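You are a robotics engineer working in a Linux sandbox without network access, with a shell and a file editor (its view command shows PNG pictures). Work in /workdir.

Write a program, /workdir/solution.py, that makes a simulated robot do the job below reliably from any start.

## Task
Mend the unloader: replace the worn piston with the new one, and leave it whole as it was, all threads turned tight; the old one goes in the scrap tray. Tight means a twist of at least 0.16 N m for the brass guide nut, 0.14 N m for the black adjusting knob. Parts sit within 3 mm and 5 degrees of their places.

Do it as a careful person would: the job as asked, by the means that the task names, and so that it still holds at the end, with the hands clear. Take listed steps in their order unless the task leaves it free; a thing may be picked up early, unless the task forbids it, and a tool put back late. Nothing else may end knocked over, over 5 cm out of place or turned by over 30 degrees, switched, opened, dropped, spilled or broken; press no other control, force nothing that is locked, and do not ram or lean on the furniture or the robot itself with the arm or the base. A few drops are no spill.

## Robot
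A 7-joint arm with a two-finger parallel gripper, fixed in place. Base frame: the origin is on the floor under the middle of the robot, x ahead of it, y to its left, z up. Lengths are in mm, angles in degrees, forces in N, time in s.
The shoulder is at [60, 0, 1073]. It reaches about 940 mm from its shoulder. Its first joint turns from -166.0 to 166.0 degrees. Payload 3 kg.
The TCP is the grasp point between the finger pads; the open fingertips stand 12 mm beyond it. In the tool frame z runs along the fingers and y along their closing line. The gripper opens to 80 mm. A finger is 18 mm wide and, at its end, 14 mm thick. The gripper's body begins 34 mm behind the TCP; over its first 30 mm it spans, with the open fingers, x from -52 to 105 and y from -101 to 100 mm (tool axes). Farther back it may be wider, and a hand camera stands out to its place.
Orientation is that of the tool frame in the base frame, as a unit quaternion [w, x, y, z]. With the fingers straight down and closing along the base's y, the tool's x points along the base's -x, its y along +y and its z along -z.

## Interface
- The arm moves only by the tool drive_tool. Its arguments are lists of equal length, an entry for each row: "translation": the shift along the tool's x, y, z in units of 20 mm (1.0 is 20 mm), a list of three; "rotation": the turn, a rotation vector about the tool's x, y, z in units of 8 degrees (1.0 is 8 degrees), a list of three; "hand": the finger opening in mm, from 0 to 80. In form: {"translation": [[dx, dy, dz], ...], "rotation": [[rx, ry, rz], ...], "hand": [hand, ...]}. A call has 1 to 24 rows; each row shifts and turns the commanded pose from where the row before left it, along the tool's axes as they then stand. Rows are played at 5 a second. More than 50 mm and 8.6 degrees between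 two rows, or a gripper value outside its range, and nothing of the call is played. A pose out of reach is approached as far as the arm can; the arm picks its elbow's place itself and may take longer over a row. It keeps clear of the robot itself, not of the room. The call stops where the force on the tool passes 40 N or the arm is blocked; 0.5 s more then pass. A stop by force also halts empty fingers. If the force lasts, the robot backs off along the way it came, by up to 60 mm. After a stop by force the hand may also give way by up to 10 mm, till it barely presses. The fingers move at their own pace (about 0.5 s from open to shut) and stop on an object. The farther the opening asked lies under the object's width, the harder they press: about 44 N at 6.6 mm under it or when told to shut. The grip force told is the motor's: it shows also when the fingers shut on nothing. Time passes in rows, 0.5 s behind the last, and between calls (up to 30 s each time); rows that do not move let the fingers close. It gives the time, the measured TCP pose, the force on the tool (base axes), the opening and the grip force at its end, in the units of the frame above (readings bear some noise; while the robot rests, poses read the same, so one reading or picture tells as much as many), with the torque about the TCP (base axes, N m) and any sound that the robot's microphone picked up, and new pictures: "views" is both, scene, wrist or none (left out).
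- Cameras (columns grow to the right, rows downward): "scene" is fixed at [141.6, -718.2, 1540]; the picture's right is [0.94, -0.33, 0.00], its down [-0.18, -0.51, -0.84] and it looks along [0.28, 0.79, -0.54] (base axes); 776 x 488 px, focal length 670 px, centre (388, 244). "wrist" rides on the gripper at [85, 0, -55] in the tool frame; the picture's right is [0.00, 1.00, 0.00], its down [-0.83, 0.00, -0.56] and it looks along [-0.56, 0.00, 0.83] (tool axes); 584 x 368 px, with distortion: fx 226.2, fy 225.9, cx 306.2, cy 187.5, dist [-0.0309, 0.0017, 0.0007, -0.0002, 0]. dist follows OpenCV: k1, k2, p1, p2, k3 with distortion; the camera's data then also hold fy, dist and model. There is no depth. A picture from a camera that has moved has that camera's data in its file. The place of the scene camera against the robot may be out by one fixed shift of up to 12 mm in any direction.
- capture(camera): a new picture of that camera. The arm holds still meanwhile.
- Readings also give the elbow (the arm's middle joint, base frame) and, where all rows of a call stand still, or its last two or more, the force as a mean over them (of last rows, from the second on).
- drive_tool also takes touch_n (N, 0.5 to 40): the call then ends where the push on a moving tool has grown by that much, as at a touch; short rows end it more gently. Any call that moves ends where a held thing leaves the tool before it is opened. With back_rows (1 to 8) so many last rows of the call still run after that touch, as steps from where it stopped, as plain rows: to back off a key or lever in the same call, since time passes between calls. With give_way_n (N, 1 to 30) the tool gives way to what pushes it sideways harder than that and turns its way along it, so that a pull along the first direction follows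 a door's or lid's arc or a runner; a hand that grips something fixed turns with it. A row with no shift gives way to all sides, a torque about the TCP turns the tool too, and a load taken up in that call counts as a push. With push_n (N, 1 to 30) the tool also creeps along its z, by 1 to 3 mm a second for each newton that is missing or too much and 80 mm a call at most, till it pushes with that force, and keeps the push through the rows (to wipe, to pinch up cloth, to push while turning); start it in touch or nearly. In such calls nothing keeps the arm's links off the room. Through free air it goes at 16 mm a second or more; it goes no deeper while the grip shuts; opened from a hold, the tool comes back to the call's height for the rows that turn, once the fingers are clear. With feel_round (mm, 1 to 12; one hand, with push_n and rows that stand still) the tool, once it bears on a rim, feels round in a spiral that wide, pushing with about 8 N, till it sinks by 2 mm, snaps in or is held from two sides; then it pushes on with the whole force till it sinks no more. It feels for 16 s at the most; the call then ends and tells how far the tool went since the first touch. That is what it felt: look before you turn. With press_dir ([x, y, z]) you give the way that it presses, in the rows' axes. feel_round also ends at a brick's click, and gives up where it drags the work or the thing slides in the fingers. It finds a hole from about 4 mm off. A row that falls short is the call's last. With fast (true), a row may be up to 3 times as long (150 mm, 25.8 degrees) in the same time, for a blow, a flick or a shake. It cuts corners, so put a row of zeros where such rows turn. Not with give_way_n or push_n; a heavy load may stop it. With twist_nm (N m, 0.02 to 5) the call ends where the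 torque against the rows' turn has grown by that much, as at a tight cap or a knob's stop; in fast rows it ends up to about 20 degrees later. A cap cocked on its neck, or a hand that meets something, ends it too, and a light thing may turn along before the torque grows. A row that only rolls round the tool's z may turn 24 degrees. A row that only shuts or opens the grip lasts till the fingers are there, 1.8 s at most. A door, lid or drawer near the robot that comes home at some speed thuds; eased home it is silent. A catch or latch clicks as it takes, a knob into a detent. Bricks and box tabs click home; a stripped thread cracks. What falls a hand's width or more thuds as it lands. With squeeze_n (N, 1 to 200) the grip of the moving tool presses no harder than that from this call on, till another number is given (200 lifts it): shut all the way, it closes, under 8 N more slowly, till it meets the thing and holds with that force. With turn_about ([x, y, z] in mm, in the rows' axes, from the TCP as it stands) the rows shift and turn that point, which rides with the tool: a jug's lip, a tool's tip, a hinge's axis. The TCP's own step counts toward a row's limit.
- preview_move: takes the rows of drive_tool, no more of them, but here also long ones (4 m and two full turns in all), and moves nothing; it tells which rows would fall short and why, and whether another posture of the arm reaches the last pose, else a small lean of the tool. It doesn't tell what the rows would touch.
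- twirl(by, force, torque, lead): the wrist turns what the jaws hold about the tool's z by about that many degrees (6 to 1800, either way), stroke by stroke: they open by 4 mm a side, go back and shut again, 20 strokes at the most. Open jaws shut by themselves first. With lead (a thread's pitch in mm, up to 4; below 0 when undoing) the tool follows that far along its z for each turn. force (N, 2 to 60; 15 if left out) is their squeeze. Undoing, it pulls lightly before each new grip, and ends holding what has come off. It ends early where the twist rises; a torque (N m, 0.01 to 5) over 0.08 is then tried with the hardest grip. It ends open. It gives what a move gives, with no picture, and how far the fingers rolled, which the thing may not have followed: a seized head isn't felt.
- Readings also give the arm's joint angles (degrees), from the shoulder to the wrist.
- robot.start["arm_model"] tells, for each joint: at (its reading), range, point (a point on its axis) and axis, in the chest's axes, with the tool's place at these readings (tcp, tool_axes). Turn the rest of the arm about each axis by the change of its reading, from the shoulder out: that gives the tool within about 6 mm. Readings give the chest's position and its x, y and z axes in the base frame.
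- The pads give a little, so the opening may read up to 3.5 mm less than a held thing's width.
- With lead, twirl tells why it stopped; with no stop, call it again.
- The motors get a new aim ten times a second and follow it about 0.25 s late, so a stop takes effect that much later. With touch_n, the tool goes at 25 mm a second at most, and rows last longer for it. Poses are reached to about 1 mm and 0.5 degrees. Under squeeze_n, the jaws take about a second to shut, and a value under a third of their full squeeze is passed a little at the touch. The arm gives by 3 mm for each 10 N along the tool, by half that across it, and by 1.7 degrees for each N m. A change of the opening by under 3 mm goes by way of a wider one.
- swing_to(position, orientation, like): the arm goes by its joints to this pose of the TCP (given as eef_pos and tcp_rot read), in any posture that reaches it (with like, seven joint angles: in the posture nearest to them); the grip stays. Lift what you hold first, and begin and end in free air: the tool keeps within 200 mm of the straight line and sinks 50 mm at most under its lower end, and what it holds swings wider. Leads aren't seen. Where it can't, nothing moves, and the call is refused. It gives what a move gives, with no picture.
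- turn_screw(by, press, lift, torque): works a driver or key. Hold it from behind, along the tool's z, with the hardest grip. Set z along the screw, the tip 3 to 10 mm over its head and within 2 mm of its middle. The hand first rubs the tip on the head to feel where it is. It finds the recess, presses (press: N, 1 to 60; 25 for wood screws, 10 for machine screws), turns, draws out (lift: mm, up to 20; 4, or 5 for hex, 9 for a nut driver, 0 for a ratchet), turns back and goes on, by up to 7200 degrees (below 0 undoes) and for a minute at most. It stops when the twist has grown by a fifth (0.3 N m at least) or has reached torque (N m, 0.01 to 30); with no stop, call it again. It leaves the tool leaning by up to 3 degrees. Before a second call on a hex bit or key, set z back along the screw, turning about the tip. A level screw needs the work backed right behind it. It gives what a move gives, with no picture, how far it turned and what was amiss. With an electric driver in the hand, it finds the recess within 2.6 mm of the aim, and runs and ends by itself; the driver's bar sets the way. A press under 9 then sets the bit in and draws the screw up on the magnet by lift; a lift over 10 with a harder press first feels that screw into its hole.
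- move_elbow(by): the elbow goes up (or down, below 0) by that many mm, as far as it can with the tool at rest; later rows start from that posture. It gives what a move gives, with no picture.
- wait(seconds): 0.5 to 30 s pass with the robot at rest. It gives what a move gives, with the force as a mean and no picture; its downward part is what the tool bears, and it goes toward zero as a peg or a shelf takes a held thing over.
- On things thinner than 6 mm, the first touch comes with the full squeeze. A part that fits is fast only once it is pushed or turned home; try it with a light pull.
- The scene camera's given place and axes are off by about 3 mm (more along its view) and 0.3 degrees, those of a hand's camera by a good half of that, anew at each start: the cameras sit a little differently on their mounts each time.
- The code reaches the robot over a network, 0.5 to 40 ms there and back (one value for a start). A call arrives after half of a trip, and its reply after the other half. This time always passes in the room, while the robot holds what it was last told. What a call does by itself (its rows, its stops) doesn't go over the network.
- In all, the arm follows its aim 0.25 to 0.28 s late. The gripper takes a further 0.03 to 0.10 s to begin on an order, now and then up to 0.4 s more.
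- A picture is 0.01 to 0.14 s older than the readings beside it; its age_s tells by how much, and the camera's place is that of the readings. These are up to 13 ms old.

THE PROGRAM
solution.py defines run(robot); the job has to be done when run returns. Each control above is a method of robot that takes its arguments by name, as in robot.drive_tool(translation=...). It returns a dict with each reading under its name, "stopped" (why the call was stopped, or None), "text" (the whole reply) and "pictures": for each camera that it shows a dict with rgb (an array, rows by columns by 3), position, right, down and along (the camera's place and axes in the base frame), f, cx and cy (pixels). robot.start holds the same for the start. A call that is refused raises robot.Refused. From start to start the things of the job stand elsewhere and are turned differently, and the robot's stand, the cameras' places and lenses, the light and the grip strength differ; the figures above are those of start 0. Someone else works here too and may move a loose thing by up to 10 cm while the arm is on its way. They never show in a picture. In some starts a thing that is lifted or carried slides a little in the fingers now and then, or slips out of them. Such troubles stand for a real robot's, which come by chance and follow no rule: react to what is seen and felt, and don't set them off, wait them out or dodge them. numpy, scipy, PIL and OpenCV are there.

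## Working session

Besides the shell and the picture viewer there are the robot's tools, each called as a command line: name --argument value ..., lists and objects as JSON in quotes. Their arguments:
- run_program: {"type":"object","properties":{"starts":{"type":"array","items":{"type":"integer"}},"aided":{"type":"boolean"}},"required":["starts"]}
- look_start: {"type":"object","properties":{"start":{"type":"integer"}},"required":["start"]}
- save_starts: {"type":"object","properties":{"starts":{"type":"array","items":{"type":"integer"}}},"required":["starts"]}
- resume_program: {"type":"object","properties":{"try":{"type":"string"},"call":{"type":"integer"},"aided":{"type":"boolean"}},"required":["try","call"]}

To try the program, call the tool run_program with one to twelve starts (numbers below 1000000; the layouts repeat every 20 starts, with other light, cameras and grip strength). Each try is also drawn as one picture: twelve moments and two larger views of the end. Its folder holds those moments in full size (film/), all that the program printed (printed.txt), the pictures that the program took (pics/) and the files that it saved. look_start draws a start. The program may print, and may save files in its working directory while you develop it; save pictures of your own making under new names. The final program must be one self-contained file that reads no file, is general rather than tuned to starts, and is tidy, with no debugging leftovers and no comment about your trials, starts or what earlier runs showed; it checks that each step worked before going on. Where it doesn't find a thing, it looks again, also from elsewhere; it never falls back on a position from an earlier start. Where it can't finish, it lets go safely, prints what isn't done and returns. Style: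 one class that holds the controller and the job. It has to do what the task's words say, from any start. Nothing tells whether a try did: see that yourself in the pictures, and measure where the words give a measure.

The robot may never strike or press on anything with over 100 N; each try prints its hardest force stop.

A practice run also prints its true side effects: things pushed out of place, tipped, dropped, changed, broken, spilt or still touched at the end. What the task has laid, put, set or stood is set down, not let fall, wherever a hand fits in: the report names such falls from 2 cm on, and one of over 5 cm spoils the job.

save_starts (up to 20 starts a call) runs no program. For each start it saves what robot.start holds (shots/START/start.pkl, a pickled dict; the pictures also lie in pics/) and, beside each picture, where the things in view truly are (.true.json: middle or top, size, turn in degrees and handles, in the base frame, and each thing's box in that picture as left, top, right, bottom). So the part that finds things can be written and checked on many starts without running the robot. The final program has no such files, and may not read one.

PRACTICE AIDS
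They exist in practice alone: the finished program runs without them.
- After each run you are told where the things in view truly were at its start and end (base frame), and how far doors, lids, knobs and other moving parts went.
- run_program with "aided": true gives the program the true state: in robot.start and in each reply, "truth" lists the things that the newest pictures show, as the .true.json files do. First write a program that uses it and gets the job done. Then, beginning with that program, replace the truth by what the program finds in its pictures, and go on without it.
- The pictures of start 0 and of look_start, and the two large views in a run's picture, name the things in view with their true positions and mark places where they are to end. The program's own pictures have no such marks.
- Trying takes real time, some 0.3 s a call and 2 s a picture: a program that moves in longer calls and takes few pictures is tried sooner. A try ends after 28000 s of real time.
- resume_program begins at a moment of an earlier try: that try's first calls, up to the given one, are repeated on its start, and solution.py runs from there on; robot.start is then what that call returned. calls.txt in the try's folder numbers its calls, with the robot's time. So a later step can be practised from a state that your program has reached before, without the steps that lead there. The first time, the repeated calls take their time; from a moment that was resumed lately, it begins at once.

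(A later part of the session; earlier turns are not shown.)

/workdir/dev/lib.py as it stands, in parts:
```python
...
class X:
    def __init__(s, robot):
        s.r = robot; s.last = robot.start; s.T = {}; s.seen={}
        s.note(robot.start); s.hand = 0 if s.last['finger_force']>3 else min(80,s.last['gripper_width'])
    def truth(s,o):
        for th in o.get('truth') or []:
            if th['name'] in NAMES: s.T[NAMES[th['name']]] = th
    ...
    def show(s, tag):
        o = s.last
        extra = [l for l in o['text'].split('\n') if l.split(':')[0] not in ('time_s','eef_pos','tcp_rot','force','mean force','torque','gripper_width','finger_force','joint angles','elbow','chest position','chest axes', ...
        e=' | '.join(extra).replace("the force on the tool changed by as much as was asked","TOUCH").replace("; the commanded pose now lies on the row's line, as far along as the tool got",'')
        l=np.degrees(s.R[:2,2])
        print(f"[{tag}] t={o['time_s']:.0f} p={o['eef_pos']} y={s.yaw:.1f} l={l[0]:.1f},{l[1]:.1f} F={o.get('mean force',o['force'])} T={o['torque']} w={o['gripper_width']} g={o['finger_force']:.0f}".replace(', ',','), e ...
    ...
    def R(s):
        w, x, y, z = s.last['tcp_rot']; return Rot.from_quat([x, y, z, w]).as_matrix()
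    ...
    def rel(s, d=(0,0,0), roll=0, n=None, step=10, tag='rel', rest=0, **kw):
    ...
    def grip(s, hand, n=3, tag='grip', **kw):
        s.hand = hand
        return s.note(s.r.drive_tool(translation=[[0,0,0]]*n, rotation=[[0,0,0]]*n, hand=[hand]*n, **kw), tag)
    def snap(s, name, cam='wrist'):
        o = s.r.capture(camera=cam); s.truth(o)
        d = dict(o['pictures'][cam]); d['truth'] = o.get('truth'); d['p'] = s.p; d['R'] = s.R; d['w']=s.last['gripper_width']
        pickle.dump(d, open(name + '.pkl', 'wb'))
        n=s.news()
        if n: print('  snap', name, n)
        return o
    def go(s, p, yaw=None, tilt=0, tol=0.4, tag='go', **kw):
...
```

```bash
cd /workdir && cat > dev/e13.py <<'EOF'
class Lost(Exception): pass
class J(X):
    held=None; ref=None; calls=0
    def note(s,o,tag=None):
        s.last=o; s.truth(o); s.calls+=1
        if s.held and s.held in s.T:
            th=s.T[s.held]; d=s.R.T@(np.array(th['centre'])-s.p)
            if s.ref is None: s.ref=(d,th['tilt'])
            elif np.abs(d-s.ref[0]).max()>1.6 or abs(th['tilt']-s.ref[1])>1:
                print('!!SLIDE',s.held,s.ref,'->',d,th['tilt']); s.ref=(d,th['tilt']); s.show('slide')
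        if tag is not None or 'sound' in o['text'] or (o['stopped'] and 'as was asked' not in o['stopped']): s.show(tag)
        if s.held and o['gripper_width']<5:
            s.held=None
            s.note(s.r.wait(seconds=2),'LOST'); s.snap('lost_w'); s.snap('lost_s','scene')
            s.go([s.p[0],s.p[1],930],tol=5,hand=80); s.go([s.k[0]-90,s.k[1]-80,960],0,tol=5); s.snap('lost_w2'); s.snap('lost_s2','scene')
            raise Lost
        return o
    def hold(s,n,f):
        s.grip(0,n=2,squeeze_n=f,tag='hold '+n); s.held=n; s.ref=None
    def free(s,w):
        s.held=None; s.grip(w,n=1,tag='free')
    def undo(s,n,z,y0,op,rise):
        k=s.k
        for i in range(6):
            if i: s.grip(op,n=1,tag=None); s.rel(roll=-180,n=8,tag=None)
            s.go([k[0],k[1],z+rise*i],y0,tag=None,tol=.7); s.grip(0,n=1,squeeze_n=35,tag=None); a=s.p
            if i<5: s.rel([0,0,.75],roll=180,n=9,tag=None); print('axis',(a+s.p)[:2]/2-k, s.last['gripper_width'],s.p[2])
        s.rel([0,0,1.5],roll=160,n=8,tag=None)
        s.rel([0,0,1],roll=25,n=10,twist_nm=.25)
        z=s.p[2]; s.rel([0,0,6],n=4,touch_n=10)
        if s.p[2]<z+2: s.rel([0,0,6],n=4,touch_n=10)
        s.held=n; s.ref=None
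    def park(s,n,d,zt,op):
        p=s.k+d; s.snap(n+'_up')
        s.go([p[0],p[1],s.p[2]],0,tol=9,tag=None); s.go([p[0],p[1],zt+12],0,tol=9,tag=None); s.snap(n+'_low')
        s.rel([0,0,-20],step=1.5,touch_n=4,tag='set'); s.free(op); s.rel([0,0,50],step=30,tag=None); s.snap(n+'_parked'); s.rel([0,0,890-s.p[2]],step=40,tag=None)
    def fetch(s,n,zt,op,f,sym=None):
        c=s.T[n]['centre']
        s.go([c[0],c[1],900],0,tol=9,tag=None,hand=op); s.snap(n+'_far')
        for i in range(3):
            c=s.T[n]['centre']; y=0 if sym is None else (s.T[n]['yaw']-sym[0]+sym[1]/2)%sym[1]-sym[1]/2
            s.go([c[0],c[1],s.p[2]],y,tol=9,tag=None);s.go([c[0],c[1],zt+50],y,tol=9,tag=None); s.snap(n+'_near%d'%i)
            if np.linalg.norm(np.subtract(c,s.T[n]['centre']))<2: break
        s.go([c[0],c[1],zt],y,tag=None,tol=.6); s.snap(n+'_at'); s.hold(n,f)
        s.rel([0,0,30],step=10,tag=None); s.snap(n+'_lift')
    def fit(s,n,zs,ze,yaw):
        k=s.k
        s.rel([0,0,zs+15-s.p[2]],step=30,tag=None); s.go([k[0],k[1],zs+15],yaw,tol=9,tag=None); s.snap(n+'_over'); s.go([k[0],k[1],zs+4],yaw,tag='over',tol=.5); s.snap(n+'_over2')
        o=s.rel([0,0,-12],step=1.5,touch_n=4)
        if not o['stopped']: s.rel([0,0,ze-3-s.p[2]],step=3,touch_n=4)
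        s.snap(n+'_in')
        if abs(s.p[2]-ze)>8: print('NOT IN'); raise Lost
    def screw(s,z,y0,op,sink):
        k=s.k; s.held=None
        s.rel(roll=-180,n=12,push_n=5,twist_nm=.2)
        for i in range(5):
            s.grip(op,n=1,tag=None); s.rel(roll=180,n=8,tag=None)
            s.go([k[0],k[1],z-sink*i],y0,tag=None,tol=.7); s.grip(0,n=1,squeeze_n=35,tag=None)
            if i<4: s.rel([0,0,-.6],roll=-180,n=9,tag=None)
        s.rel([0,0,-.5],roll=-150,n=8)
        s.rel(roll=-22,n=6,twist_nm=.4)
        s.rel(roll=-16,n=24,twist_nm=.45); s.grip(0,n=2,tag='tight')
        s.free(op); s.rel([0,0,890-s.p[2]],step=20,tag=None)
    def job(s):
        k=s.k=np.array(s.T['knob']['centre'][:2])
        s.go([k[0]-90,k[1]-40,1000],0,tol=9,tag=None); s.snap('survey')
        for y in (157.5,67.5,-22.5):
            s.go([k[0],k[1],900],y,tol=9,tag=None); s.snap('cal%d'%y)
        s.go([k[0],k[1],850],tol=9,tag=None,step=20)
        s.undo('knob',850,-22.5,66,.75); s.rel([0,0,75],step=5,touch_n=10); s.park('knob',[-125,-10],788.5,80)
        s.go([k[0],k[1],885],0,tol=9,tag=None,hand=45); s.snap('stack4'); s.go([k[0],k[1],851.5],0,tol=.6,tag=None); s.hold('collar',25); s.rel([0,0,28],step=5,touch_n=8); s.park('collar',[-120,-160],734.5,45)
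        s.go([k[0],k[1],885],0,tol=9,tag=None); s.snap('stack3'); s.go([k[0],k[1],828],0,tol=.6,tag=None); s.hold('spring',25); s.rel([0,0,55],step=5,touch_n=8); s.park('spring',[-120,-225],739,45)
        s.go([k[0],k[1],885],0,tol=9,tag=None); s.snap('stack2'); s.go([k[0],k[1],828],-30,tol=9,tag=None); s.rel([0,0,-12],step=1.5,touch_n=4,tag='palm'); zp=s.p[2]
        s.undo('nut',zp+1,-30,44,0); s.rel([0,0,68],step=5,touch_n=10); s.park('nut',[-120,-290],750,50)
        s.go([k[0],k[1],885],0,tol=9,tag=None); s.snap('stack1')
        s.go([k[0],k[1],836],0,tol=.6,tag=None); s.hold('old',40); s.rel([0,0,45],step=5,touch_n=8); s.snap('old_up')
        t=s.T['scrap']['top']; s.go([t[0],t[1],s.p[2]],0,tol=9,tag=None); s.snap('tray')
        t=s.T['scrap']['top']; s.park('old',np.array(t[:2])-k,800,40)
        s.go([k[0],k[1],885],0,tol=9,tag=None); s.snap('stack0')
        s.fetch('new',800,40,40); s.fit('new',867,836,0); s.free(40); s.rel([0,0,50],step=20,tag=None); s.snap('back1')
        s.fetch('nut',751,50,40,(120,60)); s.fit('nut',883,822,150); s.screw(zp+1.3,150,44,0); s.snap('back2')
        s.fetch('spring',739,45,25); s.fit('spring',871,828,0); s.free(45); s.rel([0,0,58],step=20,tag=None); s.snap('back3')
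        s.fetch('collar',735,45,25); s.fit('collar',867,852,0); s.free(45); s.rel([0,0,35],step=20,tag=None); s.snap('back4')
        s.fetch('knob',788.5,80,35,(22.5,45)); s.fit('knob',921,855,157.5); s.screw(854,157.5,66,.75); s.snap('back5')
def run(robot):
    try: J(robot).job()
    except Lost: pass
EOF
cat dev/lib.py dev/e13.py > solution.py
```

```text
(no output)
```

run_program --starts '[0,1,6,8]' --aided true

```text
start 0: the program ran to its end; ended at 378 s after 316 calls; force stops 1, the hardest at 40 N; side effects: none; picture: runs/015_start0/film.png
truly, at the start (base frame, mm): new piston middle [610.0, 10.0, 772.0], turned -90.0 degrees; black adjusting knob middle [590.0, 200.0, 823.0], turned -90.0 degrees; scrap top [486.0, 376.0, 726.0], turned -83.0 degrees
truly, at the end (base frame, mm): new piston middle [590.0, 200.0, 808.0], turned -91.0 degrees; blue spring middle [591.0, 200.0, 825.0], turned -90.0 degrees; white thrust collar middle [589.0, 200.0, 845.0], turned -90.0 degrees; brass guide nut middle [590.0, 200.0, 800.0], turned -90.0 degrees; black adjusting knob middle [475.0, 208.0, 761.0], turned 105.0 degrees; worn piston middle [486.0, 377.0, 772.0], turned -90.0 degrees; scrap top [486.0, 376.0, 726.0], turned -83.0 degrees; scrap tray middle [486.0, 376.0, 737.0], turned -83.0 degrees; unloader leaflet middle [808.0, 248.0, 855.0], turned -92.0 degrees; black spray gun middle [653.0, -137.0, 738.0], turned -80.0 degrees; black filter housing middle [820.0, -84.0, 766.0], turned -90.0 degrees
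truly, parts that move: drive isolator turns from 0 (shut) to 90 (open) degrees: 0 at the start, 0 to 0 on the way, 0 at the end
1,-0.5 F=[-0.03,-0.15,-0.3] T=[0.02,-0.02,0.0] w=45.2 g=0  
[hold collar] t=342 p=[470.4,41.1,735.0] y=0.1 l=-0.1,-0.0 F=[0.01,-0.06,0.1] T=[-0.02,0.02,-0.02] w=24.3 g=26   collar[470,41,728] y-90 t0 [722,733]
  snap collar_lift  collar[470,41,758] y-90 t0 [752,763]
  snap collar_over  collar[588,198,876] y-90 t0 [870,882]
[over0] t=349 p=[590.1,200.3,870.7] y=0.1 l=0.1,-0.3 F=[-0.4,1.0,0.0] T=[0.01,0.01,0.0] w=24.3 g=26   collar[590,200,863] y-90 t0 [858,869]
[rel] t=351 p=[591.3,201.3,858.4] y=-0.0 l=0.1,-0.3 F=[-0.1,0.3,1.1] T=[0.0,0.0,-0.04] w=24.3 g=25   new[590,200,808] y-91 t1 [762,854] collar[591,201,851] y-90 t0 [845,857]
[rel] t=352 p=[591.1,201.3,852.0] y=0.1 l=0.1,-0.3 F=[-0.3,-0.3,-0.1] T=[0.02,0.04,0.0] w=24.3 g=26 stopped in row 4: TOUCH  collar[591,201,845] y-90 t0 [839,850]
[free] t=353 p=[591.1,201.3,852.0] y=-0.0 l=0.1,-0.3 F=[-0.19,0.15,0.23] T=[0.01,0.0,0.0] w=44.9 g=0   new[590,200,808] y-91 t0 [762,854] collar[589,200,845] y-90 t0 [839,850]
[hold knob] t=361 p=[464.4,190.1,788.7] y=0.6 l=0.1,-0.3 F=[-0.12,-0.02,0.1] T=[0.0,0.02,-0.01] w=50.5 g=35   knob[464,190,762] y113 t0 [722,801]
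  snap knob_lift  knob[463,189,792] y113 t0 [752,832]
!!SLIDE knob (array([ 0.79,  0.16, 27.  ]), 0) -> [ -4.15   9.45 142.77] 14
[slide] t=363 p=[466.5,190.8,936.8] y=0.5 l=-0.2,-0.1 F=[-0.2,0.2,-0.4] T=[-0.01,0.04,-0.02] w=43.0 g=0 heard: thud  knob[470,200,794] y104 t14 [746,842]
!!SLIDE knob (array([ -4.15,   9.45, 142.77]), 14) -> [ -6.27  20.54 172.58] 4
[slide] t=364 p=[475.4,190.7,936.6] y=12.6 l=-0.3,-0.0 F=[-0.6,0.0,0.0] T=[0.0,-0.02,0.02] w=5.6 g=0 stopped in row 3: the held thing left the tool; the commanded pose is now the measured one  knob[476,212,764] y105 t4 [722,806]
[None] t=364 p=[475.4,190.7,936.6] y=12.6 l=-0.3,-0.0 F=[-0.6,0.0,0.0] T=[0.0,-0.02,0.02] w=5.6 g=0 stopped in row 3: the held thing left the tool; the commanded pose is now the measured one 
  snap knob_over  knob[476,212,763] y105 t3 [722,805]
!!SLIDE knob (array([ -6.27,  20.54, 172.58]), 4) -> [-110.13   35.63  164.43] 0
[slide] t=369 p=[590.5,199.8,925.4] y=157.9 l=-0.0,-0.1 F=[0.1,-0.8,0.8] T=[0.01,-0.02,-0.01] w=0.0 g=11   knob[475,208,761] y105 t0 [722,801]
[LOST] t=371 p=[590.2,199.8,925.2] y=157.6 l=-0.0,-0.1 F=[-0.21,0.09,-0.13] T=[0.0,0.02,0.0] w=0.0 g=10  
[go0] t=373 p=[590.2,199.4,930.1] y=157.6 l=-0.0,-0.1 F=[0.3,-0.5,0.5] T=[-0.03,-0.01,-0.03] w=79.8 g=0  
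[go0] t=378 p=[499.5,121.2,959.9] y=-0.2 l=0.3,0.2 F=[-0.1,0.5,0.3] T=[-0.04,-0.01,0.01] w=79.8 g=0

start 1: the program ran to its end; ended at 332 s after 278 calls; force stops 1, the hardest at 40 N; side effects: none; picture: runs/015_start1/film.png
truly, at the start (base frame, mm): new piston middle [560.0, 10.0, 772.0], turned -90.0 degrees; black adjusting knob middle [540.0, 200.0, 823.0], turned -90.0 degrees; scrap top [447.0, 409.0, 726.0], turned -87.0 degrees; brass hose nipple middle [370.0, -262.0, 739.0], turned -50.0 degrees; brass hose union middle [510.0, -294.0, 737.0], turned -110.0 degrees; black spray gun middle [603.0, -137.0, 738.0], turned -80.0 degrees
truly, at the end (base frame, mm): new piston middle [540.0, 200.0, 808.0], turned -90.0 degrees; blue spring middle [541.0, 200.0, 825.0], turned -90.0 degrees; white thrust collar middle [486.0, 111.0, 727.0], turned -100.0 degrees; brass guide nut middle [540.0, 200.0, 800.0], turned -90.0 degrees; black adjusting knob middle [414.0, 190.0, 761.0], turned 113.0 degrees; worn piston middle [448.0, 408.0, 772.0], turned -90.0 degrees; scrap top [447.0, 409.0, 726.0], turned -87.0 degrees; unloader leaflet middle [744.0, 294.0, 855.0], turned -87.0 degrees; scrap tray middle [447.0, 409.0, 737.0], turned -87.0 degrees; black spray gun middle [603.0, -137.0, 738.0], turned -80.0 degrees; black filter housing middle [770.0, -84.0, 766.0], turned -90.0 degrees; brass hose nipple middle [370.0, -262.0, 739.0], turned -50.0 degrees
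803] y90 t0 [792,815]
[rel] t=288 p=[540.7,199.9,820.4] y=-0.9 l=0.3,0.1 F=[4.2,1.5,-0.8] T=[0.01,0.06,-0.01] w=29.5 g=30   nut[540,200,800] y-61 t0 [788,811]
[rel] t=290 p=[540.6,199.6,820.3] y=-22.5 l=0.2,0.1 F=[4.5,-0.1,0.2] T=[-0.03,0.04,0.27] w=29.5 g=30   nut[540,200,800] y-82 t0 [788,811]
[None] t=293 p=[540.5,199.5,820.2] y=-31.4 l=0.3,0.2 F=[-1.1,0.0,0.1] T=[0.01,-0.01,0.21] w=29.2 g=30 stopped in row 16: the torque grew by the amount asked; the commanded pose is now the measured one  nut[540,200,800] y-90 t0 [788,811]
[rel] t=293 p=[540.5,199.5,820.2] y=-31.4 l=0.3,0.2 F=[-1.1,0.0,0.1] T=[0.01,-0.01,0.21] w=29.2 g=30 stopped in row 16: the torque grew by the amount asked; the commanded pose is now the measured one 
[tight] t=294 p=[540.5,199.5,820.2] y=-31.3 l=0.3,0.3 F=[-0.39,0.2,0.16] T=[0.0,0.0,0.14] w=29.2 g=30  
[free] t=295 p=[540.5,199.5,820.2] y=-31.3 l=0.3,0.3 F=[-0.25,0.0,0.05] T=[-0.04,-0.02,0.02] w=44.5 g=0  
[hold spring] t=303 p=[419.7,-25.0,738.5] y=0.0 l=0.0,-0.3 F=[0.05,-0.05,-0.15] T=[0.0,0.02,0.01] w=22.1 g=24  
  snap spring_lift  spring[420,-25,766] y-90 t0 [752,780]
  snap spring_over  spring[541,202,884] y-90 t0 [870,898]
[over1] t=309 p=[540.0,199.9,875.0] y=0.0 l=0.0,0.1 F=[0.1,0.6,-0.2] T=[0.0,-0.01,-0.01] w=22.1 g=24   spring[541,200,873] y-90 t0 [859,887]
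[rel] t=311 p=[540.5,200.1,864.2] y=0.0 l=0.0,0.1 F=[-0.5,0.1,0.1] T=[0.03,-0.01,0.02] w=22.1 g=24   spring[541,200,862] y-90 t0 [848,876]
[rel] t=314 p=[541.0,199.7,827.4] y=0.0 l=0.0,0.1 F=[0.3,-0.3,0.0] T=[-0.02,-0.04,0.0] w=22.1 g=24 stopped in row 14: TOUCH  spring[541,200,825] y-90 t0 [811,839]
[free] t=315 p=[541.0,199.7,827.4] y=0.0 l=0.0,0.1 F=[-0.16,0.03,0.23] T=[-0.01,0.01,0.0] w=44.9 g=0  
  snap collar_near0  collar[422,42,728] y-90 t0 [722,733]
  snap collar_near1  collar[486,111,727] y-100 t0 [722,733]
[None] t=324 p=[485.8,112.6,746.8] y=0.5 l=0.1,0.0 F=[-0.2,0.0,0.0] T=[0.0,0.01,-0.05] w=44.9 g=0 stopped in row 2: the force on the tool passed its limit at 40 N (the readings are from after the stop); the commanded pose is now the measured one 
[hold collar] t=326 p=[486.4,111.9,746.6] y=0.3 l=-0.2,-0.2 F=[-0.03,0.14,0.18] T=[-0.01,-0.01,0.0] w=0.1 g=7  
[LOST] t=330 p=[485.8,111.8,776.9] y=0.3 l=-0.2,-0.2 F=[-0.1,0.0,-0.04] T=[0.01,0.01,-0.01] w=0.1 g=7  
[go0] t=331 p=[485.6,112.3,929.7] y=0.3 l=0.5,0.1 F=[0.2,1.3,-0.7] T=[0.01,0.02,-0.04] w=80.0 g=0  
[go0] t=332 p=[449.7,119.8,960.8] y=0.3 l=0.0,-0.1 F=[0.4,-0.2,0.2] T=[-0.03,0.02,0.0] w=80.0 g=0

start 6: the program ran to its end; ended at 444 s after 384 calls; force stops 0; side effects: none; picture: runs/015_start6/film.png
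truly, at the start (base frame, mm): new piston middle [710.0, 160.0, 772.0], turned -90.0 degrees; black adjusting knob middle [690.0, 350.0, 823.0], turned -90.0 degrees; scrap top [679.0, 539.0, 726.0], turned -77.0 degrees
truly, at the end (base frame, mm): black adjusting knob middle [690.0, 350.0, 823.0], turned -90.0 degrees; worn piston middle [669.0, 529.0, 772.0], turned -90.0 degrees; scrap top [679.0, 539.0, 726.0], turned -77.0 degrees; unloader leaflet middle [894.0, 435.0, 855.0], turned -87.0 degrees; scrap tray middle [679.0, 539.0, 737.0], turned -77.0 degrees; black filter housing middle [920.0, 66.0, 766.0], turned -90.0 degrees; black spray gun middle [753.0, 13.0, 738.0], turned -80.0 degrees
truly, parts that move: drive isolator turns from 0 (shut) to 90 (open) degrees: 0 at the start, 0 to 0 on the way, 0 at the end
62]
  snap collar_over  collar[692,349,875] y-90 t0 [870,881]
[over0] t=361 p=[690.0,349.6,871.4] y=-0.1 l=-0.1,0.0 F=[-0.5,0.5,-0.5] T=[0.0,0.03,-0.02] w=24.2 g=25   collar[690,349,864] y-90 t1 [859,870]
[rel] t=364 p=[689.8,349.5,858.7] y=-0.1 l=-0.1,0.0 F=[0.0,0.4,-0.5] T=[0.0,-0.03,0.0] w=24.2 g=25   collar[690,350,852] y-90 t1 [846,857]
[rel] t=365 p=[691.1,349.6,851.6] y=-0.1 l=-0.1,0.0 F=[0.5,0.5,0.1] T=[-0.02,-0.04,0.05] w=24.2 g=25 stopped in row 4: TOUCH  new[690,350,808] y-89 t1 [762,854] collar[691,350,845] y-90 t0 [839,850]
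[free] t=366 p=[691.1,349.6,851.6] y=-0.1 l=-0.1,0.0 F=[-0.23,-0.07,-0.31] T=[0.03,0.0,-0.01] w=45.2 g=0   new[690,350,808] y-89 t0 [762,854] collar[690,350,845] y-90 t0 [839,850]
[hold knob] t=377 p=[563.3,340.3,788.3] y=0.3 l=-0.1,-0.3 F=[-0.16,-0.1,-0.11] T=[0.0,0.03,0.03] w=50.4 g=33   knob[564,340,762] y113 t0 [722,801]
  snap knob_lift  knob[564,340,791] y113 t0 [752,831]
  snap knob_over  knob[688,350,909] y-90 t0 [869,949]
[over1] t=386 p=[690.0,350.1,924.4] y=157.3 l=-0.3,0.1 F=[-0.7,-0.5,-0.8] T=[-0.03,0.0,0.01] w=50.4 g=32   knob[689,350,897] y-90 t1 [857,937]
[rel] t=388 p=[690.1,350.0,912.4] y=157.3 l=-0.2,-0.1 F=[0.5,0.0,-1.0] T=[-0.01,0.01,0.0] w=50.4 g=32   knob[689,350,885] y-90 t1 [846,925]
[rel] t=392 p=[690.4,349.7,855.3] y=157.3 l=-0.3,0.1 F=[-0.5,-0.8,1.6] T=[0.03,0.04,0.01] w=50.6 g=32 stopped in row 21: TOUCH  knob[690,350,828] y-90 t0 [788,868]
[rel] t=395 p=[689.8,349.9,854.3] y=-22.8 l=0.2,-0.0 F=[-2.2,-1.6,3.4] T=[-0.13,-0.2,-0.01] w=50.6 g=32   knob[690,350,827] y90 t0 [788,867]
[rel] t=435 p=[690.1,350.0,850.4] y=7.3 l=0.1,-0.1 F=[0.5,0.7,1.3] T=[-0.01,0.02,-0.02] w=50.4 g=32   knob[690,350,824] y-60 t0 [784,863]
[rel] t=437 p=[690.1,349.9,850.3] y=-14.1 l=0.1,-0.1 F=[-2.8,1.9,1.2] T=[-0.25,0.12,0.21] w=50.4 g=33   knob[690,350,824] y-82 t0 [784,863]
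[None] t=441 p=[690.1,350.0,850.3] y=-22.8 l=0.2,-0.0 F=[-0.1,0.7,0.3] T=[0.04,0.03,-0.02] w=50.4 g=32 stopped in row 16: the torque grew by the amount asked; the commanded pose is now the measured one  knob[690,350,823] y-90 t0 [784,863]
[rel] t=441 p=[690.1,350.0,850.3] y=-22.8 l=0.2,-0.0 F=[-0.1,0.7,0.3] T=[0.04,0.03,-0.02] w=50.4 g=32 stopped in row 16: the torque grew by the amount asked; the commanded pose is now the measured one 
[tight] t=442 p=[690.1,350.0,850.3] y=-22.8 l=0.2,-0.0 F=[-0.07,0.88,-0.14] T=[0.0,0.01,-0.01] w=50.4 g=32  
[free] t=443 p=[690.1,349.9,850.2] y=-22.8 l=0.2,-0.0 F=[0.16,0.4,0.03] T=[0.03,-0.02,-0.02] w=65.8 g=0

start 8: the program ran to its end; ended at 450 s after 392 calls; force stops 1, the hardest at 40 N; side effects: none; picture: runs/015_start8/film.png
truly, at the start (base frame, mm): new piston middle [510.0, 60.0, 772.0], turned -90.0 degrees; black adjusting knob middle [490.0, 250.0, 823.0], turned -90.0 degrees; scrap top [449.0, 442.0, 726.0], turned -108.0 degrees
truly, at the end (base frame, mm): black adjusting knob middle [490.0, 250.0, 823.0], turned -90.0 degrees; worn piston middle [448.0, 442.0, 772.0], turned -90.0 degrees; scrap top [449.0, 442.0, 726.0], turned -108.0 degrees; unloader leaflet middle [687.0, 356.0, 855.0], turned -88.0 degrees; scrap tray middle [449.0, 442.0, 737.0], turned -108.0 degrees; black filter housing middle [720.0, -33.0, 766.0], turned -90.0 degrees; black spray gun middle [553.0, -87.0, 738.0], turned -80.0 degrees
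,0.02] w=24.1 g=23   collar[371,92,728] y-90 t0 [722,733]
  snap collar_lift  collar[370,93,758] y-90 t0 [753,764]
  snap collar_over  collar[491,253,875] y-90 t0 [870,881]
[over5] t=359 p=[490.2,250.2,870.7] y=-0.1 l=-0.3,0.2 F=[-0.8,0.3,0.1] T=[-0.04,-0.02,0.02] w=24.1 g=22   collar[490,250,864] y-90 t0 [858,869]
[rel] t=361 p=[489.5,249.7,858.5] y=-0.1 l=-0.3,0.2 F=[-0.3,0.2,-1.2] T=[0.02,-0.02,-0.02] w=24.1 g=23   collar[489,250,851] y-90 t0 [846,857]
[rel] t=362 p=[490.0,249.4,851.7] y=-0.1 l=-0.2,0.3 F=[-0.5,0.3,0.5] T=[0.01,0.01,0.02] w=24.1 g=23 stopped in row 4: TOUCH  collar[490,249,845] y-90 t0 [839,850]
[free] t=363 p=[490.0,249.4,851.7] y=-0.1 l=-0.2,0.3 F=[0.09,0.0,0.07] T=[0.02,-0.01,-0.04] w=44.9 g=0  
[hold knob] t=374 p=[365.1,240.9,788.5] y=0.5 l=0.0,-0.1 F=[-0.12,-0.06,0.09] T=[0.03,-0.02,0.0] w=50.4 g=38   knob[365,241,762] y113 t0 [722,801]
  snap knob_lift  knob[366,241,791] y113 t0 [751,830]
  snap knob_over  knob[489,249,907] y-90 t0 [867,947]
[over5] t=386 p=[490.8,249.3,925.3] y=157.7 l=0.1,0.3 F=[0.0,0.5,-1.0] T=[0.0,0.02,0.0] w=50.4 g=38   knob[491,249,898] y-90 t0 [858,938]
[rel] t=388 p=[491.5,248.9,913.7] y=157.7 l=0.1,0.3 F=[0.2,-0.4,-0.5] T=[0.04,-0.01,-0.03] w=50.4 g=38   knob[492,249,886] y-90 t0 [847,926]
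[rel] t=393 p=[489.9,250.0,854.9] y=157.7 l=0.2,0.2 F=[-0.4,-0.1,0.1] T=[-0.03,-0.02,0.01] w=50.4 g=38 stopped in row 21: TOUCH  knob[490,250,828] y-90 t0 [788,868]
[rel] t=396 p=[490.1,249.8,854.2] y=-22.8 l=-0.0,-0.2 F=[0.2,1.2,4.1] T=[-0.19,0.25,-0.04] w=50.4 g=38   knob[490,250,827] y90 t0 [788,867]
[rel] t=442 p=[489.6,250.0,850.8] y=7.5 l=0.0,0.0 F=[0.5,-1.5,0.3] T=[-0.09,0.04,-0.02] w=50.5 g=38   knob[490,250,824] y-61 t0 [784,863]
[rel] t=444 p=[489.6,250.1,850.7] y=-14.0 l=0.0,0.0 F=[-3.4,-1.5,3.1] T=[0.03,0.0,0.22] w=50.5 g=38   knob[490,250,824] y-82 t0 [784,863]
[None] t=448 p=[489.7,250.1,850.7] y=-21.9 l=0.0,0.0 F=[-0.2,1.6,0.7] T=[-0.01,0.04,0.01] w=50.5 g=38 stopped in row 15: the torque grew by the amount asked; the commanded pose is now the measured one  knob[490,250,823] y-90 t0 [784,863]
[rel] t=448 p=[489.7,250.1,850.7] y=-21.9 l=0.0,0.0 F=[-0.2,1.6,0.7] T=[-0.01,0.04,0.01] w=50.5 g=38 stopped in row 15: the torque grew by the amount asked; the commanded pose is now the measured one 
[tight] t=449 p=[489.7,250.1,850.7] y=-21.9 l=0.0,0.0 F=[0.17,-0.25,0.01] T=[-0.06,-0.01,-0.05] w=50.5 g=38  
[free] t=449 p=[489.7,250.1,850.7] y=-21.9 l=0.0,0.0 F=[-0.09,-0.03,-0.05] T=[0.01,-0.03,0.02] w=65.5 g=0
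```

```bash
cd /workdir; grep -c "" runs/01[5-8]*/printed.txt; grep -A1 -E "SLIDE|LOST|NOT IN|sound" runs/01[5-8]*/printed.txt | cut -c6-330
```

```text
runs/015_start0/printed.txt:91
runs/015_start1/printed.txt:77
runs/015_start6/printed.txt:89
runs/015_start8/printed.txt:89
015_start0/printed.txt:!!SLIDE knob (array([ 0.79,  0.16, 27.  ]), 0) -> [ -4.15   9.45 142.77] 14
015_start0/printed.txt-[slide] t=363 p=[466.5,190.8,936.8] y=0.5 l=-0.2,-0.1 F=[-0.2,0.2,-0.4] T=[-0.01,0.04,-0.02] w=43.0 g=0 heard: thud  knob[470,200,794] y104 t14 [746,842]
015_start0/printed.txt:!!SLIDE knob (array([ -4.15,   9.45, 142.77]), 14) -> [ -6.27  20.54 172.58] 4
015_start0/printed.txt-[slide] t=364 p=[475.4,190.7,936.6] y=12.6 l=-0.3,-0.0 F=[-0.6,0.0,0.0] T=[0.0,-0.02,0.02] w=5.6 g=0 stopped in row 3: the held thing left the tool; the commanded pose is now the measured one  knob[476,212,764] y105 t4 [722,806]

015_start0/printed.txt:!!SLIDE knob (array([ -6.27,  20.54, 172.58]), 4) -> [-110.13   35.63  164.43] 0
015_start0/printed.txt-[slide] t=369 p=[590.5,199.8,925.4] y=157.9 l=-0.0,-0.1 F=[0.1,-0.8,0.8] T=[0.01,-0.02,-0.01] w=0.0 g=11   knob[475,208,761] y105 t0 [722,801]
015_start0/printed.txt:[LOST] t=371 p=[590.2,199.8,925.2] y=157.6 l=-0.0,-0.1 F=[-0.21,0.09,-0.13] T=[0.0,0.02,0.0] w=0.0 g=10  
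015_start0/printed.txt-[go0] t=373 p=[590.2,199.4,930.1] y=157.6 l=-0.0,-0.1 F=[0.3,-0.5,0.5] T=[-0.03,-0.01,-0.03] w=79.8 g=0  

015_start1/printed.txt:[LOST] t=330 p=[485.8,111.8,776.9] y=0.3 l=-0.2,-0.2 F=[-0.1,0.0,-0.04] T=[0.01,0.01,-0.01] w=0.1 g=7  
015_start1/printed.txt-[go0] t=331 p=[485.6,112.3,929.7] y=0.3 l=0.5,0.1 F=[0.2,1.3,-0.7] T=[0.01,0.02,-0.04] w=80.0 g=0  
```

```bash
cd /workdir && grep -B1 -A1 -E "passed its limit|out of reach|blocked" runs/015_start{0,6,8}/printed.txt | cut -c10-300; grep -B1 -A2 "old_up" runs/015_start6/printed.txt | cut -c1-200;  grep -A8 "snap old_up" runs/015_start6/printed.txt | cut -c1-200; grep -h -E "^axis|palm" runs/015_start{0,6}/printed.txt | cut -c1-60
```

```text
start0/printed.txt-  snap collar_low  collar[469,40,736] y-90 t0 [731,742]
start0/printed.txt:[None] t=97 p=[469.7,40.9,734.7] y=0.1 l=-0.1,-0.1 F=[-0.2,-0.1,-0.2] T=[0.03,-0.04,0.02] w=24.4 g=25 stopped in row 10: the force on the tool passed its limit at 40 N (the readings are from after the stop); the commanded pose is now the measured one  collar[470,41,728] y
start0/printed.txt:[set] t=97 p=[469.7,40.9,734.7] y=0.1 l=-0.1,-0.1 F=[-0.2,-0.1,-0.2] T=[0.03,-0.04,0.02] w=24.4 g=25 stopped in row 10: the force on the tool passed its limit at 40 N (the readings are from after the stop); the commanded pose is now the measured one 
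start0/printed.txt-[free] t=98 p=[469.7,41.0,734.6] y=0.2 l=-0.1,-0.1 F=[0.01,-0.21,0.44] T=[-0.01,0.02,0.0] w=45.3 g=0   collar[470,41,727] y-90 t0 [722,733]

start8/printed.txt-  snap collar_low  collar[368,93,738] y-90 t1 [732,744]
start8/printed.txt:[None] t=93 p=[370.2,91.5,735.1] y=0.1 l=-0.3,0.1 F=[0.7,0.3,-0.5] T=[0.0,0.02,-0.01] w=24.2 g=23 stopped in row 9: the force on the tool passed its limit at 40 N (the readings are from after the stop); the commanded pose is now the measured one  collar[370,92,728] y-90 t
start8/printed.txt:[set] t=93 p=[370.2,91.5,735.1] y=0.1 l=-0.3,0.1 F=[0.7,0.3,-0.5] T=[0.0,0.02,-0.01] w=24.2 g=23 stopped in row 9: the force on the tool passed its limit at 40 N (the readings are from after the stop); the commanded pose is now the measured one 
start8/printed.txt-[free] t=94 p=[370.3,91.5,734.9] y=0.1 l=-0.3,0.2 F=[0.06,-0.3,0.07] T=[-0.01,0.04,-0.01] w=45.5 g=0   collar[371,92,727] y-90 t0 [722,733]
axis [ 0.05 -0.1 ] 50.4 850.2
axis [ 0.05 -0.05] 50.2 851.0
axis [ 0.05 -0.1 ] 50.6 852.3
axis [-0.1  0. ] 50.6 853.8
axis [ 0.2 -0.2] 50.5 854.0
[palm] t=126 p=[590.7,199.3,819.8] y=-30.0 l=-0.2,0.1 F=[-0.
axis [-0.05 -0.2 ] 29.3 821.5
axis [ 0.05 -0.05] 29.2 821.7
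axis [0.05 0.  ] 29.4 821.4
axis [ 0.15 -0.05] 29.4 821.5
axis [0. 0.] 29.3 821.2
axis [ 0.05 -0.05] 50.5 850.9
axis [ 0.  -0.1] 50.6 851.4
axis [0. 0.] 50.3 852.2
axis [ 0.15 -0.2 ] 50.4 853.4
axis [ 0.15 -0.2 ] 50.6 854.3
[palm] t=122 p=[690.9,350.3,819.7] y=-30.1 l=-0.2,0.2 F=[-0.
axis [ 0.1 -0.2] 29.4 821.7
axis [ 0.   -0.15] 29.2 821.2
axis [0.1 0. ] 29.4 821.3
axis [ 0.2  -0.05] 29.2 820.9
axis [ 0.1 -0.1] 29.3 821.7
```

View /workdir/runs/015_start6/film.png

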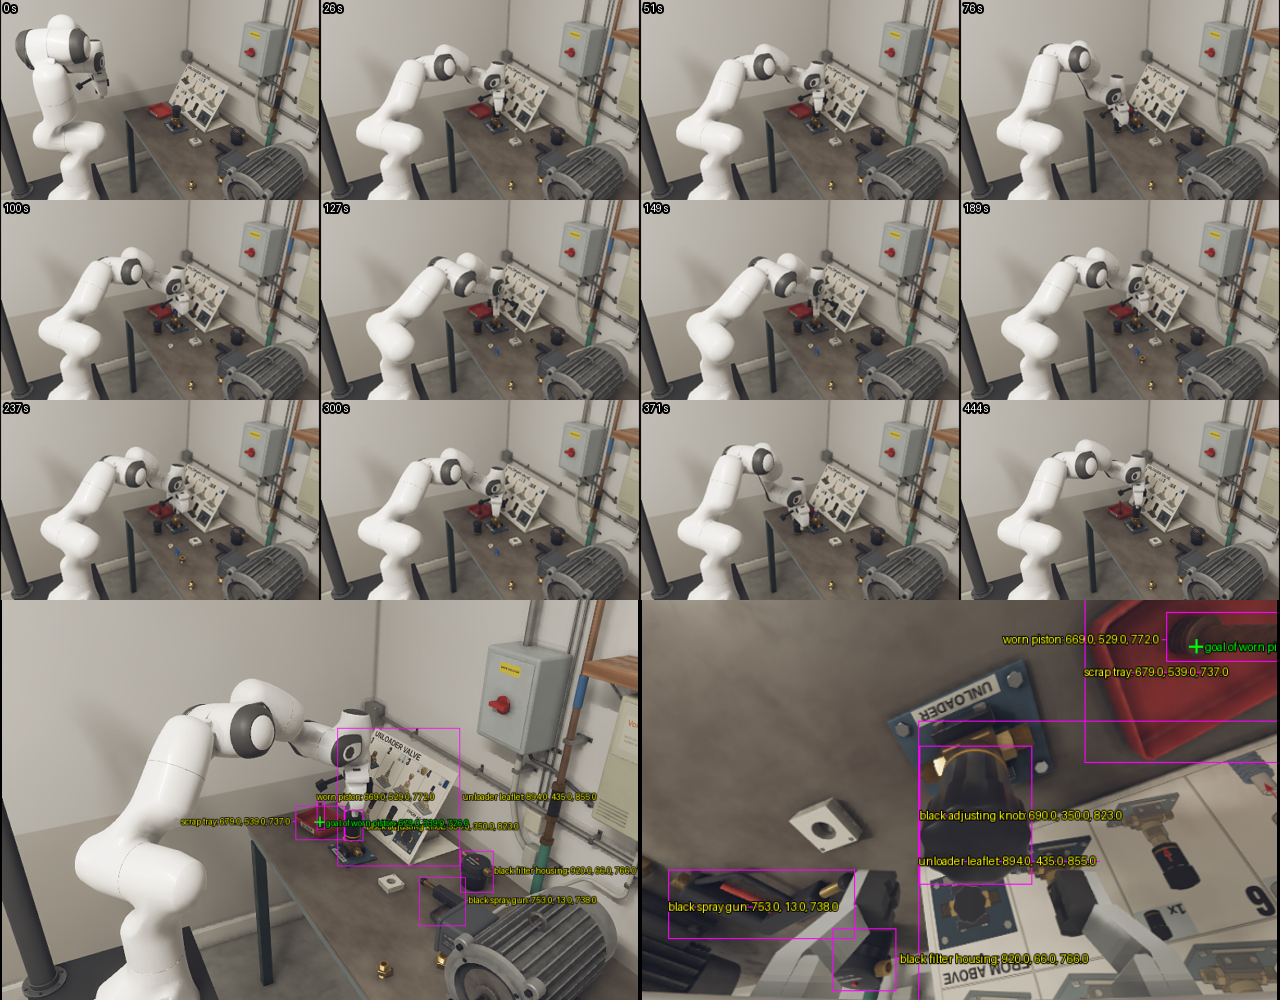

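```bash
cd /workdir && python3 - <<'EOF'
s=open('dev/e13.py').read()
s="_f=open('log.txt','w')\nimport builtins\ndef print(*a): builtins.print(*a,file=_f); _f.flush()\n"+s
s=s.replace("851.5],0,tol=.6","853],0,tol=.6").replace("734.5,45)","736,45)").replace("s.fetch('collar',735,","s.fetch('collar',736,")
s=s.replace("if s.held and o['gripper_width']<5:","if s.held and (o['gripper_width']<5 or 'left the tool' in o['text']):")
s=s.replace("""    try: J(robot).job()
    except Lost: pass""","""    try: J(robot).job(); builtins.print('done')
    except Lost: builtins.print('lost')""")
open('dev/e13.py','w').write(s)
EOF
cat dev/lib.py dev/e13.py > solution.py
```

```text
(no output)
```

run_program --starts '[2,3,4,5,7,9,10,11,12,13,14,16]' --aided true

```text
start 2: the program ran to its end; ended at 412 s after 342 calls; force stops 0; side effects: none; picture: runs/016_start2/film.png
truly, at the start (base frame, mm): new piston middle [610.0, 60.0, 772.0], turned -90.0 degrees; black adjusting knob middle [590.0, 250.0, 823.0], turned -90.0 degrees; scrap top [507.0, 454.0, 726.0], turned -105.0 degrees; scrap tray middle [507.0, 454.0, 737.0], turned -105.0 degrees
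truly, at the end (base frame, mm): black adjusting knob middle [590.0, 250.0, 823.0], turned -90.0 degrees; worn piston middle [508.0, 455.0, 772.0], turned -90.0 degrees; scrap top [507.0, 454.0, 726.0], turned -105.0 degrees; unloader leaflet middle [792.0, 325.0, 855.0], turned -86.0 degrees; scrap tray middle [507.0, 454.0, 737.0], turned -105.0 degrees; black filter housing middle [820.0, -33.0, 766.0], turned -90.0 degrees; black spray gun middle [653.0, -87.0, 738.0], turned -80.0 degrees
done

start 3: the program ran to its end; ended at 469 s after 396 calls; force stops 0; side effects: none; picture: runs/016_start3/film.png
truly, at the start (base frame, mm): new piston middle [610.0, 160.0, 772.0], turned -90.0 degrees; black adjusting knob middle [590.0, 350.0, 823.0], turned -90.0 degrees; scrap top [500.0, 554.0, 726.0], turned -124.0 degrees; scrap tray middle [500.0, 554.0, 737.0], turned -124.0 degrees
truly, at the end (base frame, mm): black adjusting knob middle [590.0, 350.0, 823.0], turned -90.0 degrees; unloader leaflet middle [789.0, 434.0, 855.0], turned -93.0 degrees; scrap tray middle [500.0, 554.0, 737.0], turned -124.0 degrees; black filter housing middle [820.0, 67.0, 766.0], turned -90.0 degrees; black spray gun middle [653.0, 13.0, 738.0], turned -80.0 degrees
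done

start 4: the program ran to its end; ended at 425 s after 355 calls; force stops 0; side effects: none; picture: runs/016_start4/film.png
truly, at the start (base frame, mm): new piston middle [610.0, 210.0, 772.0], turned -90.0 degrees; black adjusting knob middle [590.0, 400.0, 823.0], turned -90.0 degrees; scrap top [530.0, 580.0, 726.0], turned -76.0 degrees
truly, at the end (base frame, mm): black adjusting knob middle [590.0, 400.0, 823.0], turned -89.0 degrees; worn piston middle [529.0, 579.0, 772.0], turned -90.0 degrees; scrap top [530.0, 580.0, 726.0], turned -76.0 degrees; unloader leaflet middle [800.0, 479.0, 855.0], turned -91.0 degrees; scrap tray middle [530.0, 580.0, 737.0], turned -76.0 degrees; black filter housing middle [820.0, 117.0, 766.0], turned -90.0 degrees; black spray gun middle [653.0, 63.0, 738.0], turned -80.0 degrees
done

start 5: the program ran to its end; ended at 446 s after 380 calls; force stops 0; side effects: none; picture: runs/016_start5/film.png
truly, at the start (base frame, mm): new piston middle [560.0, 60.0, 772.0], turned -90.0 degrees; black adjusting knob middle [540.0, 250.0, 823.0], turned -90.0 degrees; scrap top [520.0, 447.0, 726.0], turned -109.0 degrees; scrap tray middle [520.0, 447.0, 737.0], turned -109.0 degrees
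truly, at the end (base frame, mm): black adjusting knob middle [540.0, 250.0, 823.0], turned -90.0 degrees; worn piston middle [520.0, 446.0, 772.0], turned -89.0 degrees; scrap top [520.0, 447.0, 726.0], turned -109.0 degrees; unloader leaflet middle [747.0, 358.0, 855.0], turned -91.0 degrees; scrap tray middle [520.0, 447.0, 737.0], turned -109.0 degrees; black filter housing middle [770.0, -34.0, 766.0], turned -90.0 degrees; black spray gun middle [603.0, -87.0, 738.0], turned -80.0 degrees
done

start 7: the program ran to its end; ended at 212 s after 175 calls; force stops 0; side effects: none; picture: runs/016_start7/film.png
truly, at the start (base frame, mm): new piston middle [710.0, 60.0, 772.0], turned -90.0 degrees; black adjusting knob middle [690.0, 250.0, 823.0], turned -90.0 degrees; scrap top [594.0, 445.0, 726.0], turned -82.0 degrees
truly, at the end (base frame, mm): new piston middle [766.0, 213.0, 732.0], turned -15.0 degrees; blue spring middle [568.0, 29.0, 736.0], turned -90.0 degrees; white thrust collar middle [570.0, 90.0, 727.0], turned -90.0 degrees; brass guide nut middle [570.0, -39.0, 733.0], turned 120.0 degrees; black adjusting knob middle [564.0, 240.0, 761.0], turned 113.0 degrees; worn piston middle [597.0, 448.0, 772.0], turned -90.0 degrees; scrap top [594.0, 445.0, 726.0], turned -82.0 degrees; scrap tray middle [594.0, 445.0, 737.0], turned -82.0 degrees; unloader leaflet middle [900.0, 306.0, 855.0], turned -93.0 degrees; black spray gun middle [753.0, -87.0, 738.0], turned -80.0 degrees; black filter housing middle [920.0, -34.0, 766.0], turned -90.0 degrees
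lost

start 9: the program ran to its end; ended at 421 s after 351 calls; force stops 0; side effects: none; picture: runs/016_start9/film.png
truly, at the start (base frame, mm): new piston middle [660.0, 60.0, 772.0], turned -90.0 degrees; black adjusting knob middle [640.0, 250.0, 823.0], turned -90.0 degrees; scrap top [588.0, 418.0, 726.0], turned -86.0 degrees; scrap tray middle [588.0, 418.0, 737.0], turned -86.0 degrees
truly, at the end (base frame, mm): black adjusting knob middle [640.0, 250.0, 823.0], turned -90.0 degrees; worn piston middle [588.0, 418.0, 772.0], turned -90.0 degrees; scrap top [588.0, 418.0, 726.0], turned -86.0 degrees; scrap tray middle [588.0, 418.0, 737.0], turned -86.0 degrees; unloader leaflet middle [863.0, 309.0, 855.0], turned -93.0 degrees; black filter housing middle [870.0, -34.0, 766.0], turned -90.0 degrees; black spray gun middle [703.0, -87.0, 738.0], turned -80.0 degrees
truly, parts that move: drive isolator turns from 0 (shut) to 90 (open) degrees: 0 at the start, 0 to 0 on the way, 0 at the end
done

start 10: the program ran to its end; ended at 400 s after 335 calls; force stops 0; side effects: none; picture: runs/016_start10/film.png
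truly, at the start (base frame, mm): new piston middle [660.0, 60.0, 772.0], turned -90.0 degrees; black adjusting knob middle [640.0, 250.0, 823.0], turned -90.0 degrees; scrap top [624.0, 421.0, 726.0], turned -69.0 degrees; scrap tray middle [624.0, 421.0, 737.0], turned -69.0 degrees; unloader leaflet middle [837.0, 351.0, 855.0], turned -89.0 degrees
truly, at the end (base frame, mm): black adjusting knob middle [640.0, 250.0, 823.0], turned -90.0 degrees; worn piston middle [624.0, 420.0, 772.0], turned -91.0 degrees; scrap top [624.0, 421.0, 726.0], turned -69.0 degrees; unloader leaflet middle [837.0, 351.0, 855.0], turned -89.0 degrees; scrap tray middle [624.0, 421.0, 737.0], turned -69.0 degrees; black filter housing middle [870.0, -34.0, 766.0], turned -90.0 degrees; black spray gun middle [703.0, -87.0, 738.0], turned -80.0 degrees
done

start 11: the program ran to its end; ended at 440 s after 379 calls; force stops 0; side effects: none; picture: runs/016_start11/film.png
truly, at the start (base frame, mm): new piston middle [610.0, 110.0, 772.0], turned -90.0 degrees; black adjusting knob middle [590.0, 300.0, 823.0], turned -90.0 degrees; scrap top [494.0, 495.0, 726.0], turned -116.0 degrees; brass hose nipple middle [420.0, -162.0, 739.0], turned -50.0 degrees; black spray gun middle [653.0, -37.0, 738.0], turned -80.0 degrees; brass hose union middle [560.0, -194.0, 737.0], turned -110.0 degrees; black filter housing middle [820.0, 16.0, 766.0], turned -90.0 degrees
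truly, at the end (base frame, mm): black adjusting knob middle [590.0, 300.0, 823.0], turned -90.0 degrees; worn piston middle [493.0, 495.0, 772.0], turned -90.0 degrees; scrap top [494.0, 495.0, 726.0], turned -116.0 degrees; unloader leaflet middle [792.0, 368.0, 855.0], turned -84.0 degrees; scrap tray middle [494.0, 495.0, 737.0], turned -116.0 degrees; black filter housing middle [820.0, 16.0, 766.0], turned -90.0 degrees; black spray gun middle [653.0, -37.0, 738.0], turned -80.0 degrees
done

start 12: the program ran to its end; ended at 413 s after 344 calls; force stops 0; side effects: none; picture: runs/016_start12/film.png
truly, at the start (base frame, mm): new piston middle [660.0, 10.0, 772.0], turned -90.0 degrees; black adjusting knob middle [640.0, 200.0, 823.0], turned -90.0 degrees; scrap top [570.0, 364.0, 726.0], turned -100.0 degrees; brass hose nipple middle [470.0, -262.0, 739.0], turned -50.0 degrees
truly, at the end (base frame, mm): black adjusting knob middle [640.0, 200.0, 823.0], turned -90.0 degrees; worn piston middle [571.0, 363.0, 772.0], turned -90.0 degrees; scrap top [570.0, 364.0, 726.0], turned -100.0 degrees; unloader leaflet middle [867.0, 224.0, 855.0], turned -92.0 degrees; scrap tray middle [570.0, 364.0, 737.0], turned -100.0 degrees; black filter housing middle [870.0, -84.0, 766.0], turned -90.0 degrees; black spray gun middle [703.0, -137.0, 738.0], turned -80.0 degrees
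done

start 13: the program ran to its end; ended at 409 s after 338 calls; force stops 0; side effects: none; picture: runs/016_start13/film.png
truly, at the start (base frame, mm): new piston middle [710.0, 110.0, 772.0], turned -90.0 degrees; black adjusting knob middle [690.0, 300.0, 823.0], turned -90.0 degrees; scrap top [651.0, 504.0, 726.0], turned -87.0 degrees
truly, at the end (base frame, mm): black adjusting knob middle [690.0, 300.0, 823.0], turned -90.0 degrees; worn piston middle [651.0, 504.0, 772.0], turned -91.0 degrees; scrap top [651.0, 504.0, 726.0], turned -87.0 degrees; unloader leaflet middle [901.0, 318.0, 855.0], turned -85.0 degrees; scrap tray middle [651.0, 504.0, 737.0], turned -87.0 degrees; black filter housing middle [920.0, 17.0, 766.0], turned -90.0 degrees; black spray gun middle [753.0, -37.0, 738.0], turned -80.0 degrees
done

start 14: the program ran to its end; ended at 426 s after 370 calls; force stops 0; side effects: none; picture: runs/016_start14/film.png
truly, at the start (base frame, mm): new piston middle [560.0, 160.0, 772.0], turned -90.0 degrees; black adjusting knob middle [540.0, 350.0, 823.0], turned -90.0 degrees; scrap top [459.0, 510.0, 726.0], turned -93.0 degrees; scrap tray middle [459.0, 510.0, 737.0], turned -93.0 degrees
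truly, at the end (base frame, mm): black adjusting knob middle [540.0, 350.0, 823.0], turned -90.0 degrees; worn piston middle [459.0, 509.0, 772.0], turned -90.0 degrees; scrap top [459.0, 510.0, 726.0], turned -93.0 degrees; unloader leaflet middle [744.0, 369.0, 855.0], turned -95.0 degrees; scrap tray middle [459.0, 510.0, 737.0], turned -93.0 degrees; black filter housing middle [770.0, 66.0, 766.0], turned -90.0 degrees; black spray gun middle [603.0, 13.0, 738.0], turned -80.0 degrees
done

start 16: the program ran to its end; ended at 226 s after 181 calls; force stops 0; side effects: uv piston is still touched; picture: runs/016_start16/film.png
truly, at the start (base frame, mm): new piston middle [560.0, 110.0, 772.0], turned -90.0 degrees; black adjusting knob middle [540.0, 300.0, 823.0], turned -90.0 degrees; scrap top [485.0, 493.0, 726.0], turned -119.0 degrees; scrap tray middle [485.0, 493.0, 737.0], turned -119.0 degrees
truly, at the end (base frame, mm): new piston middle [539.0, 301.0, 840.0], turned -91.0 degrees; white thrust collar middle [420.0, 139.0, 727.0], turned -90.0 degrees; black adjusting knob middle [416.0, 290.0, 761.0], turned 113.0 degrees; worn piston middle [486.0, 491.0, 772.0], turned -90.0 degrees; scrap top [485.0, 493.0, 726.0], turned -119.0 degrees; unloader leaflet middle [756.0, 395.0, 855.0], turned -91.0 degrees; scrap tray middle [485.0, 493.0, 737.0], turned -119.0 degrees; black filter housing middle [770.0, 16.0, 766.0], turned -90.0 degrees; black spray gun middle [603.0, -37.0, 738.0], turned -80.0 degrees
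lost
```

```bash
cd /workdir; grep -E "SLIDE|slide|LOST|NOT IN|heard|passed its|near1|reach" runs/016*/log.txt | cut -c15-260 | sed 's/F=.*T=[^ ]* //'
```

```text
11/log.txt:  snap collar_near1  collar[505,81,727] y-97 t0 [722,733]
16/log.txt:NOT IN
7/log.txt:!!SLIDE new (array([ 0.5 , -0.51, 27.6 ]), 0) -> [-73.98 -37.05 149.55] 95
7/log.txt:[slide] t=207 p=[691.8,250.2,881.4] y=-0.1 l=0.1,-0.0 w=0.0 g=34 heard: thud  new[766,213,732] y-15 t95 [712,752]
7/log.txt:[LOST] t=210 p=[691.0,250.3,882.0] y=0.0 l=0.0,-0.1 w=0.0 g=35  
9/log.txt:!!SLIDE collar (array([-0.95,  0.22,  8.19]), 0) -> [-0.27  0.4   8.4 ] 2
9/log.txt:[slide] t=336 p=[640.7,249.6,871.4] y=-0.1 l=0.2,-0.0 w=23.6 g=19   collar[641,250,863] y-70 t2 [857,869]
```

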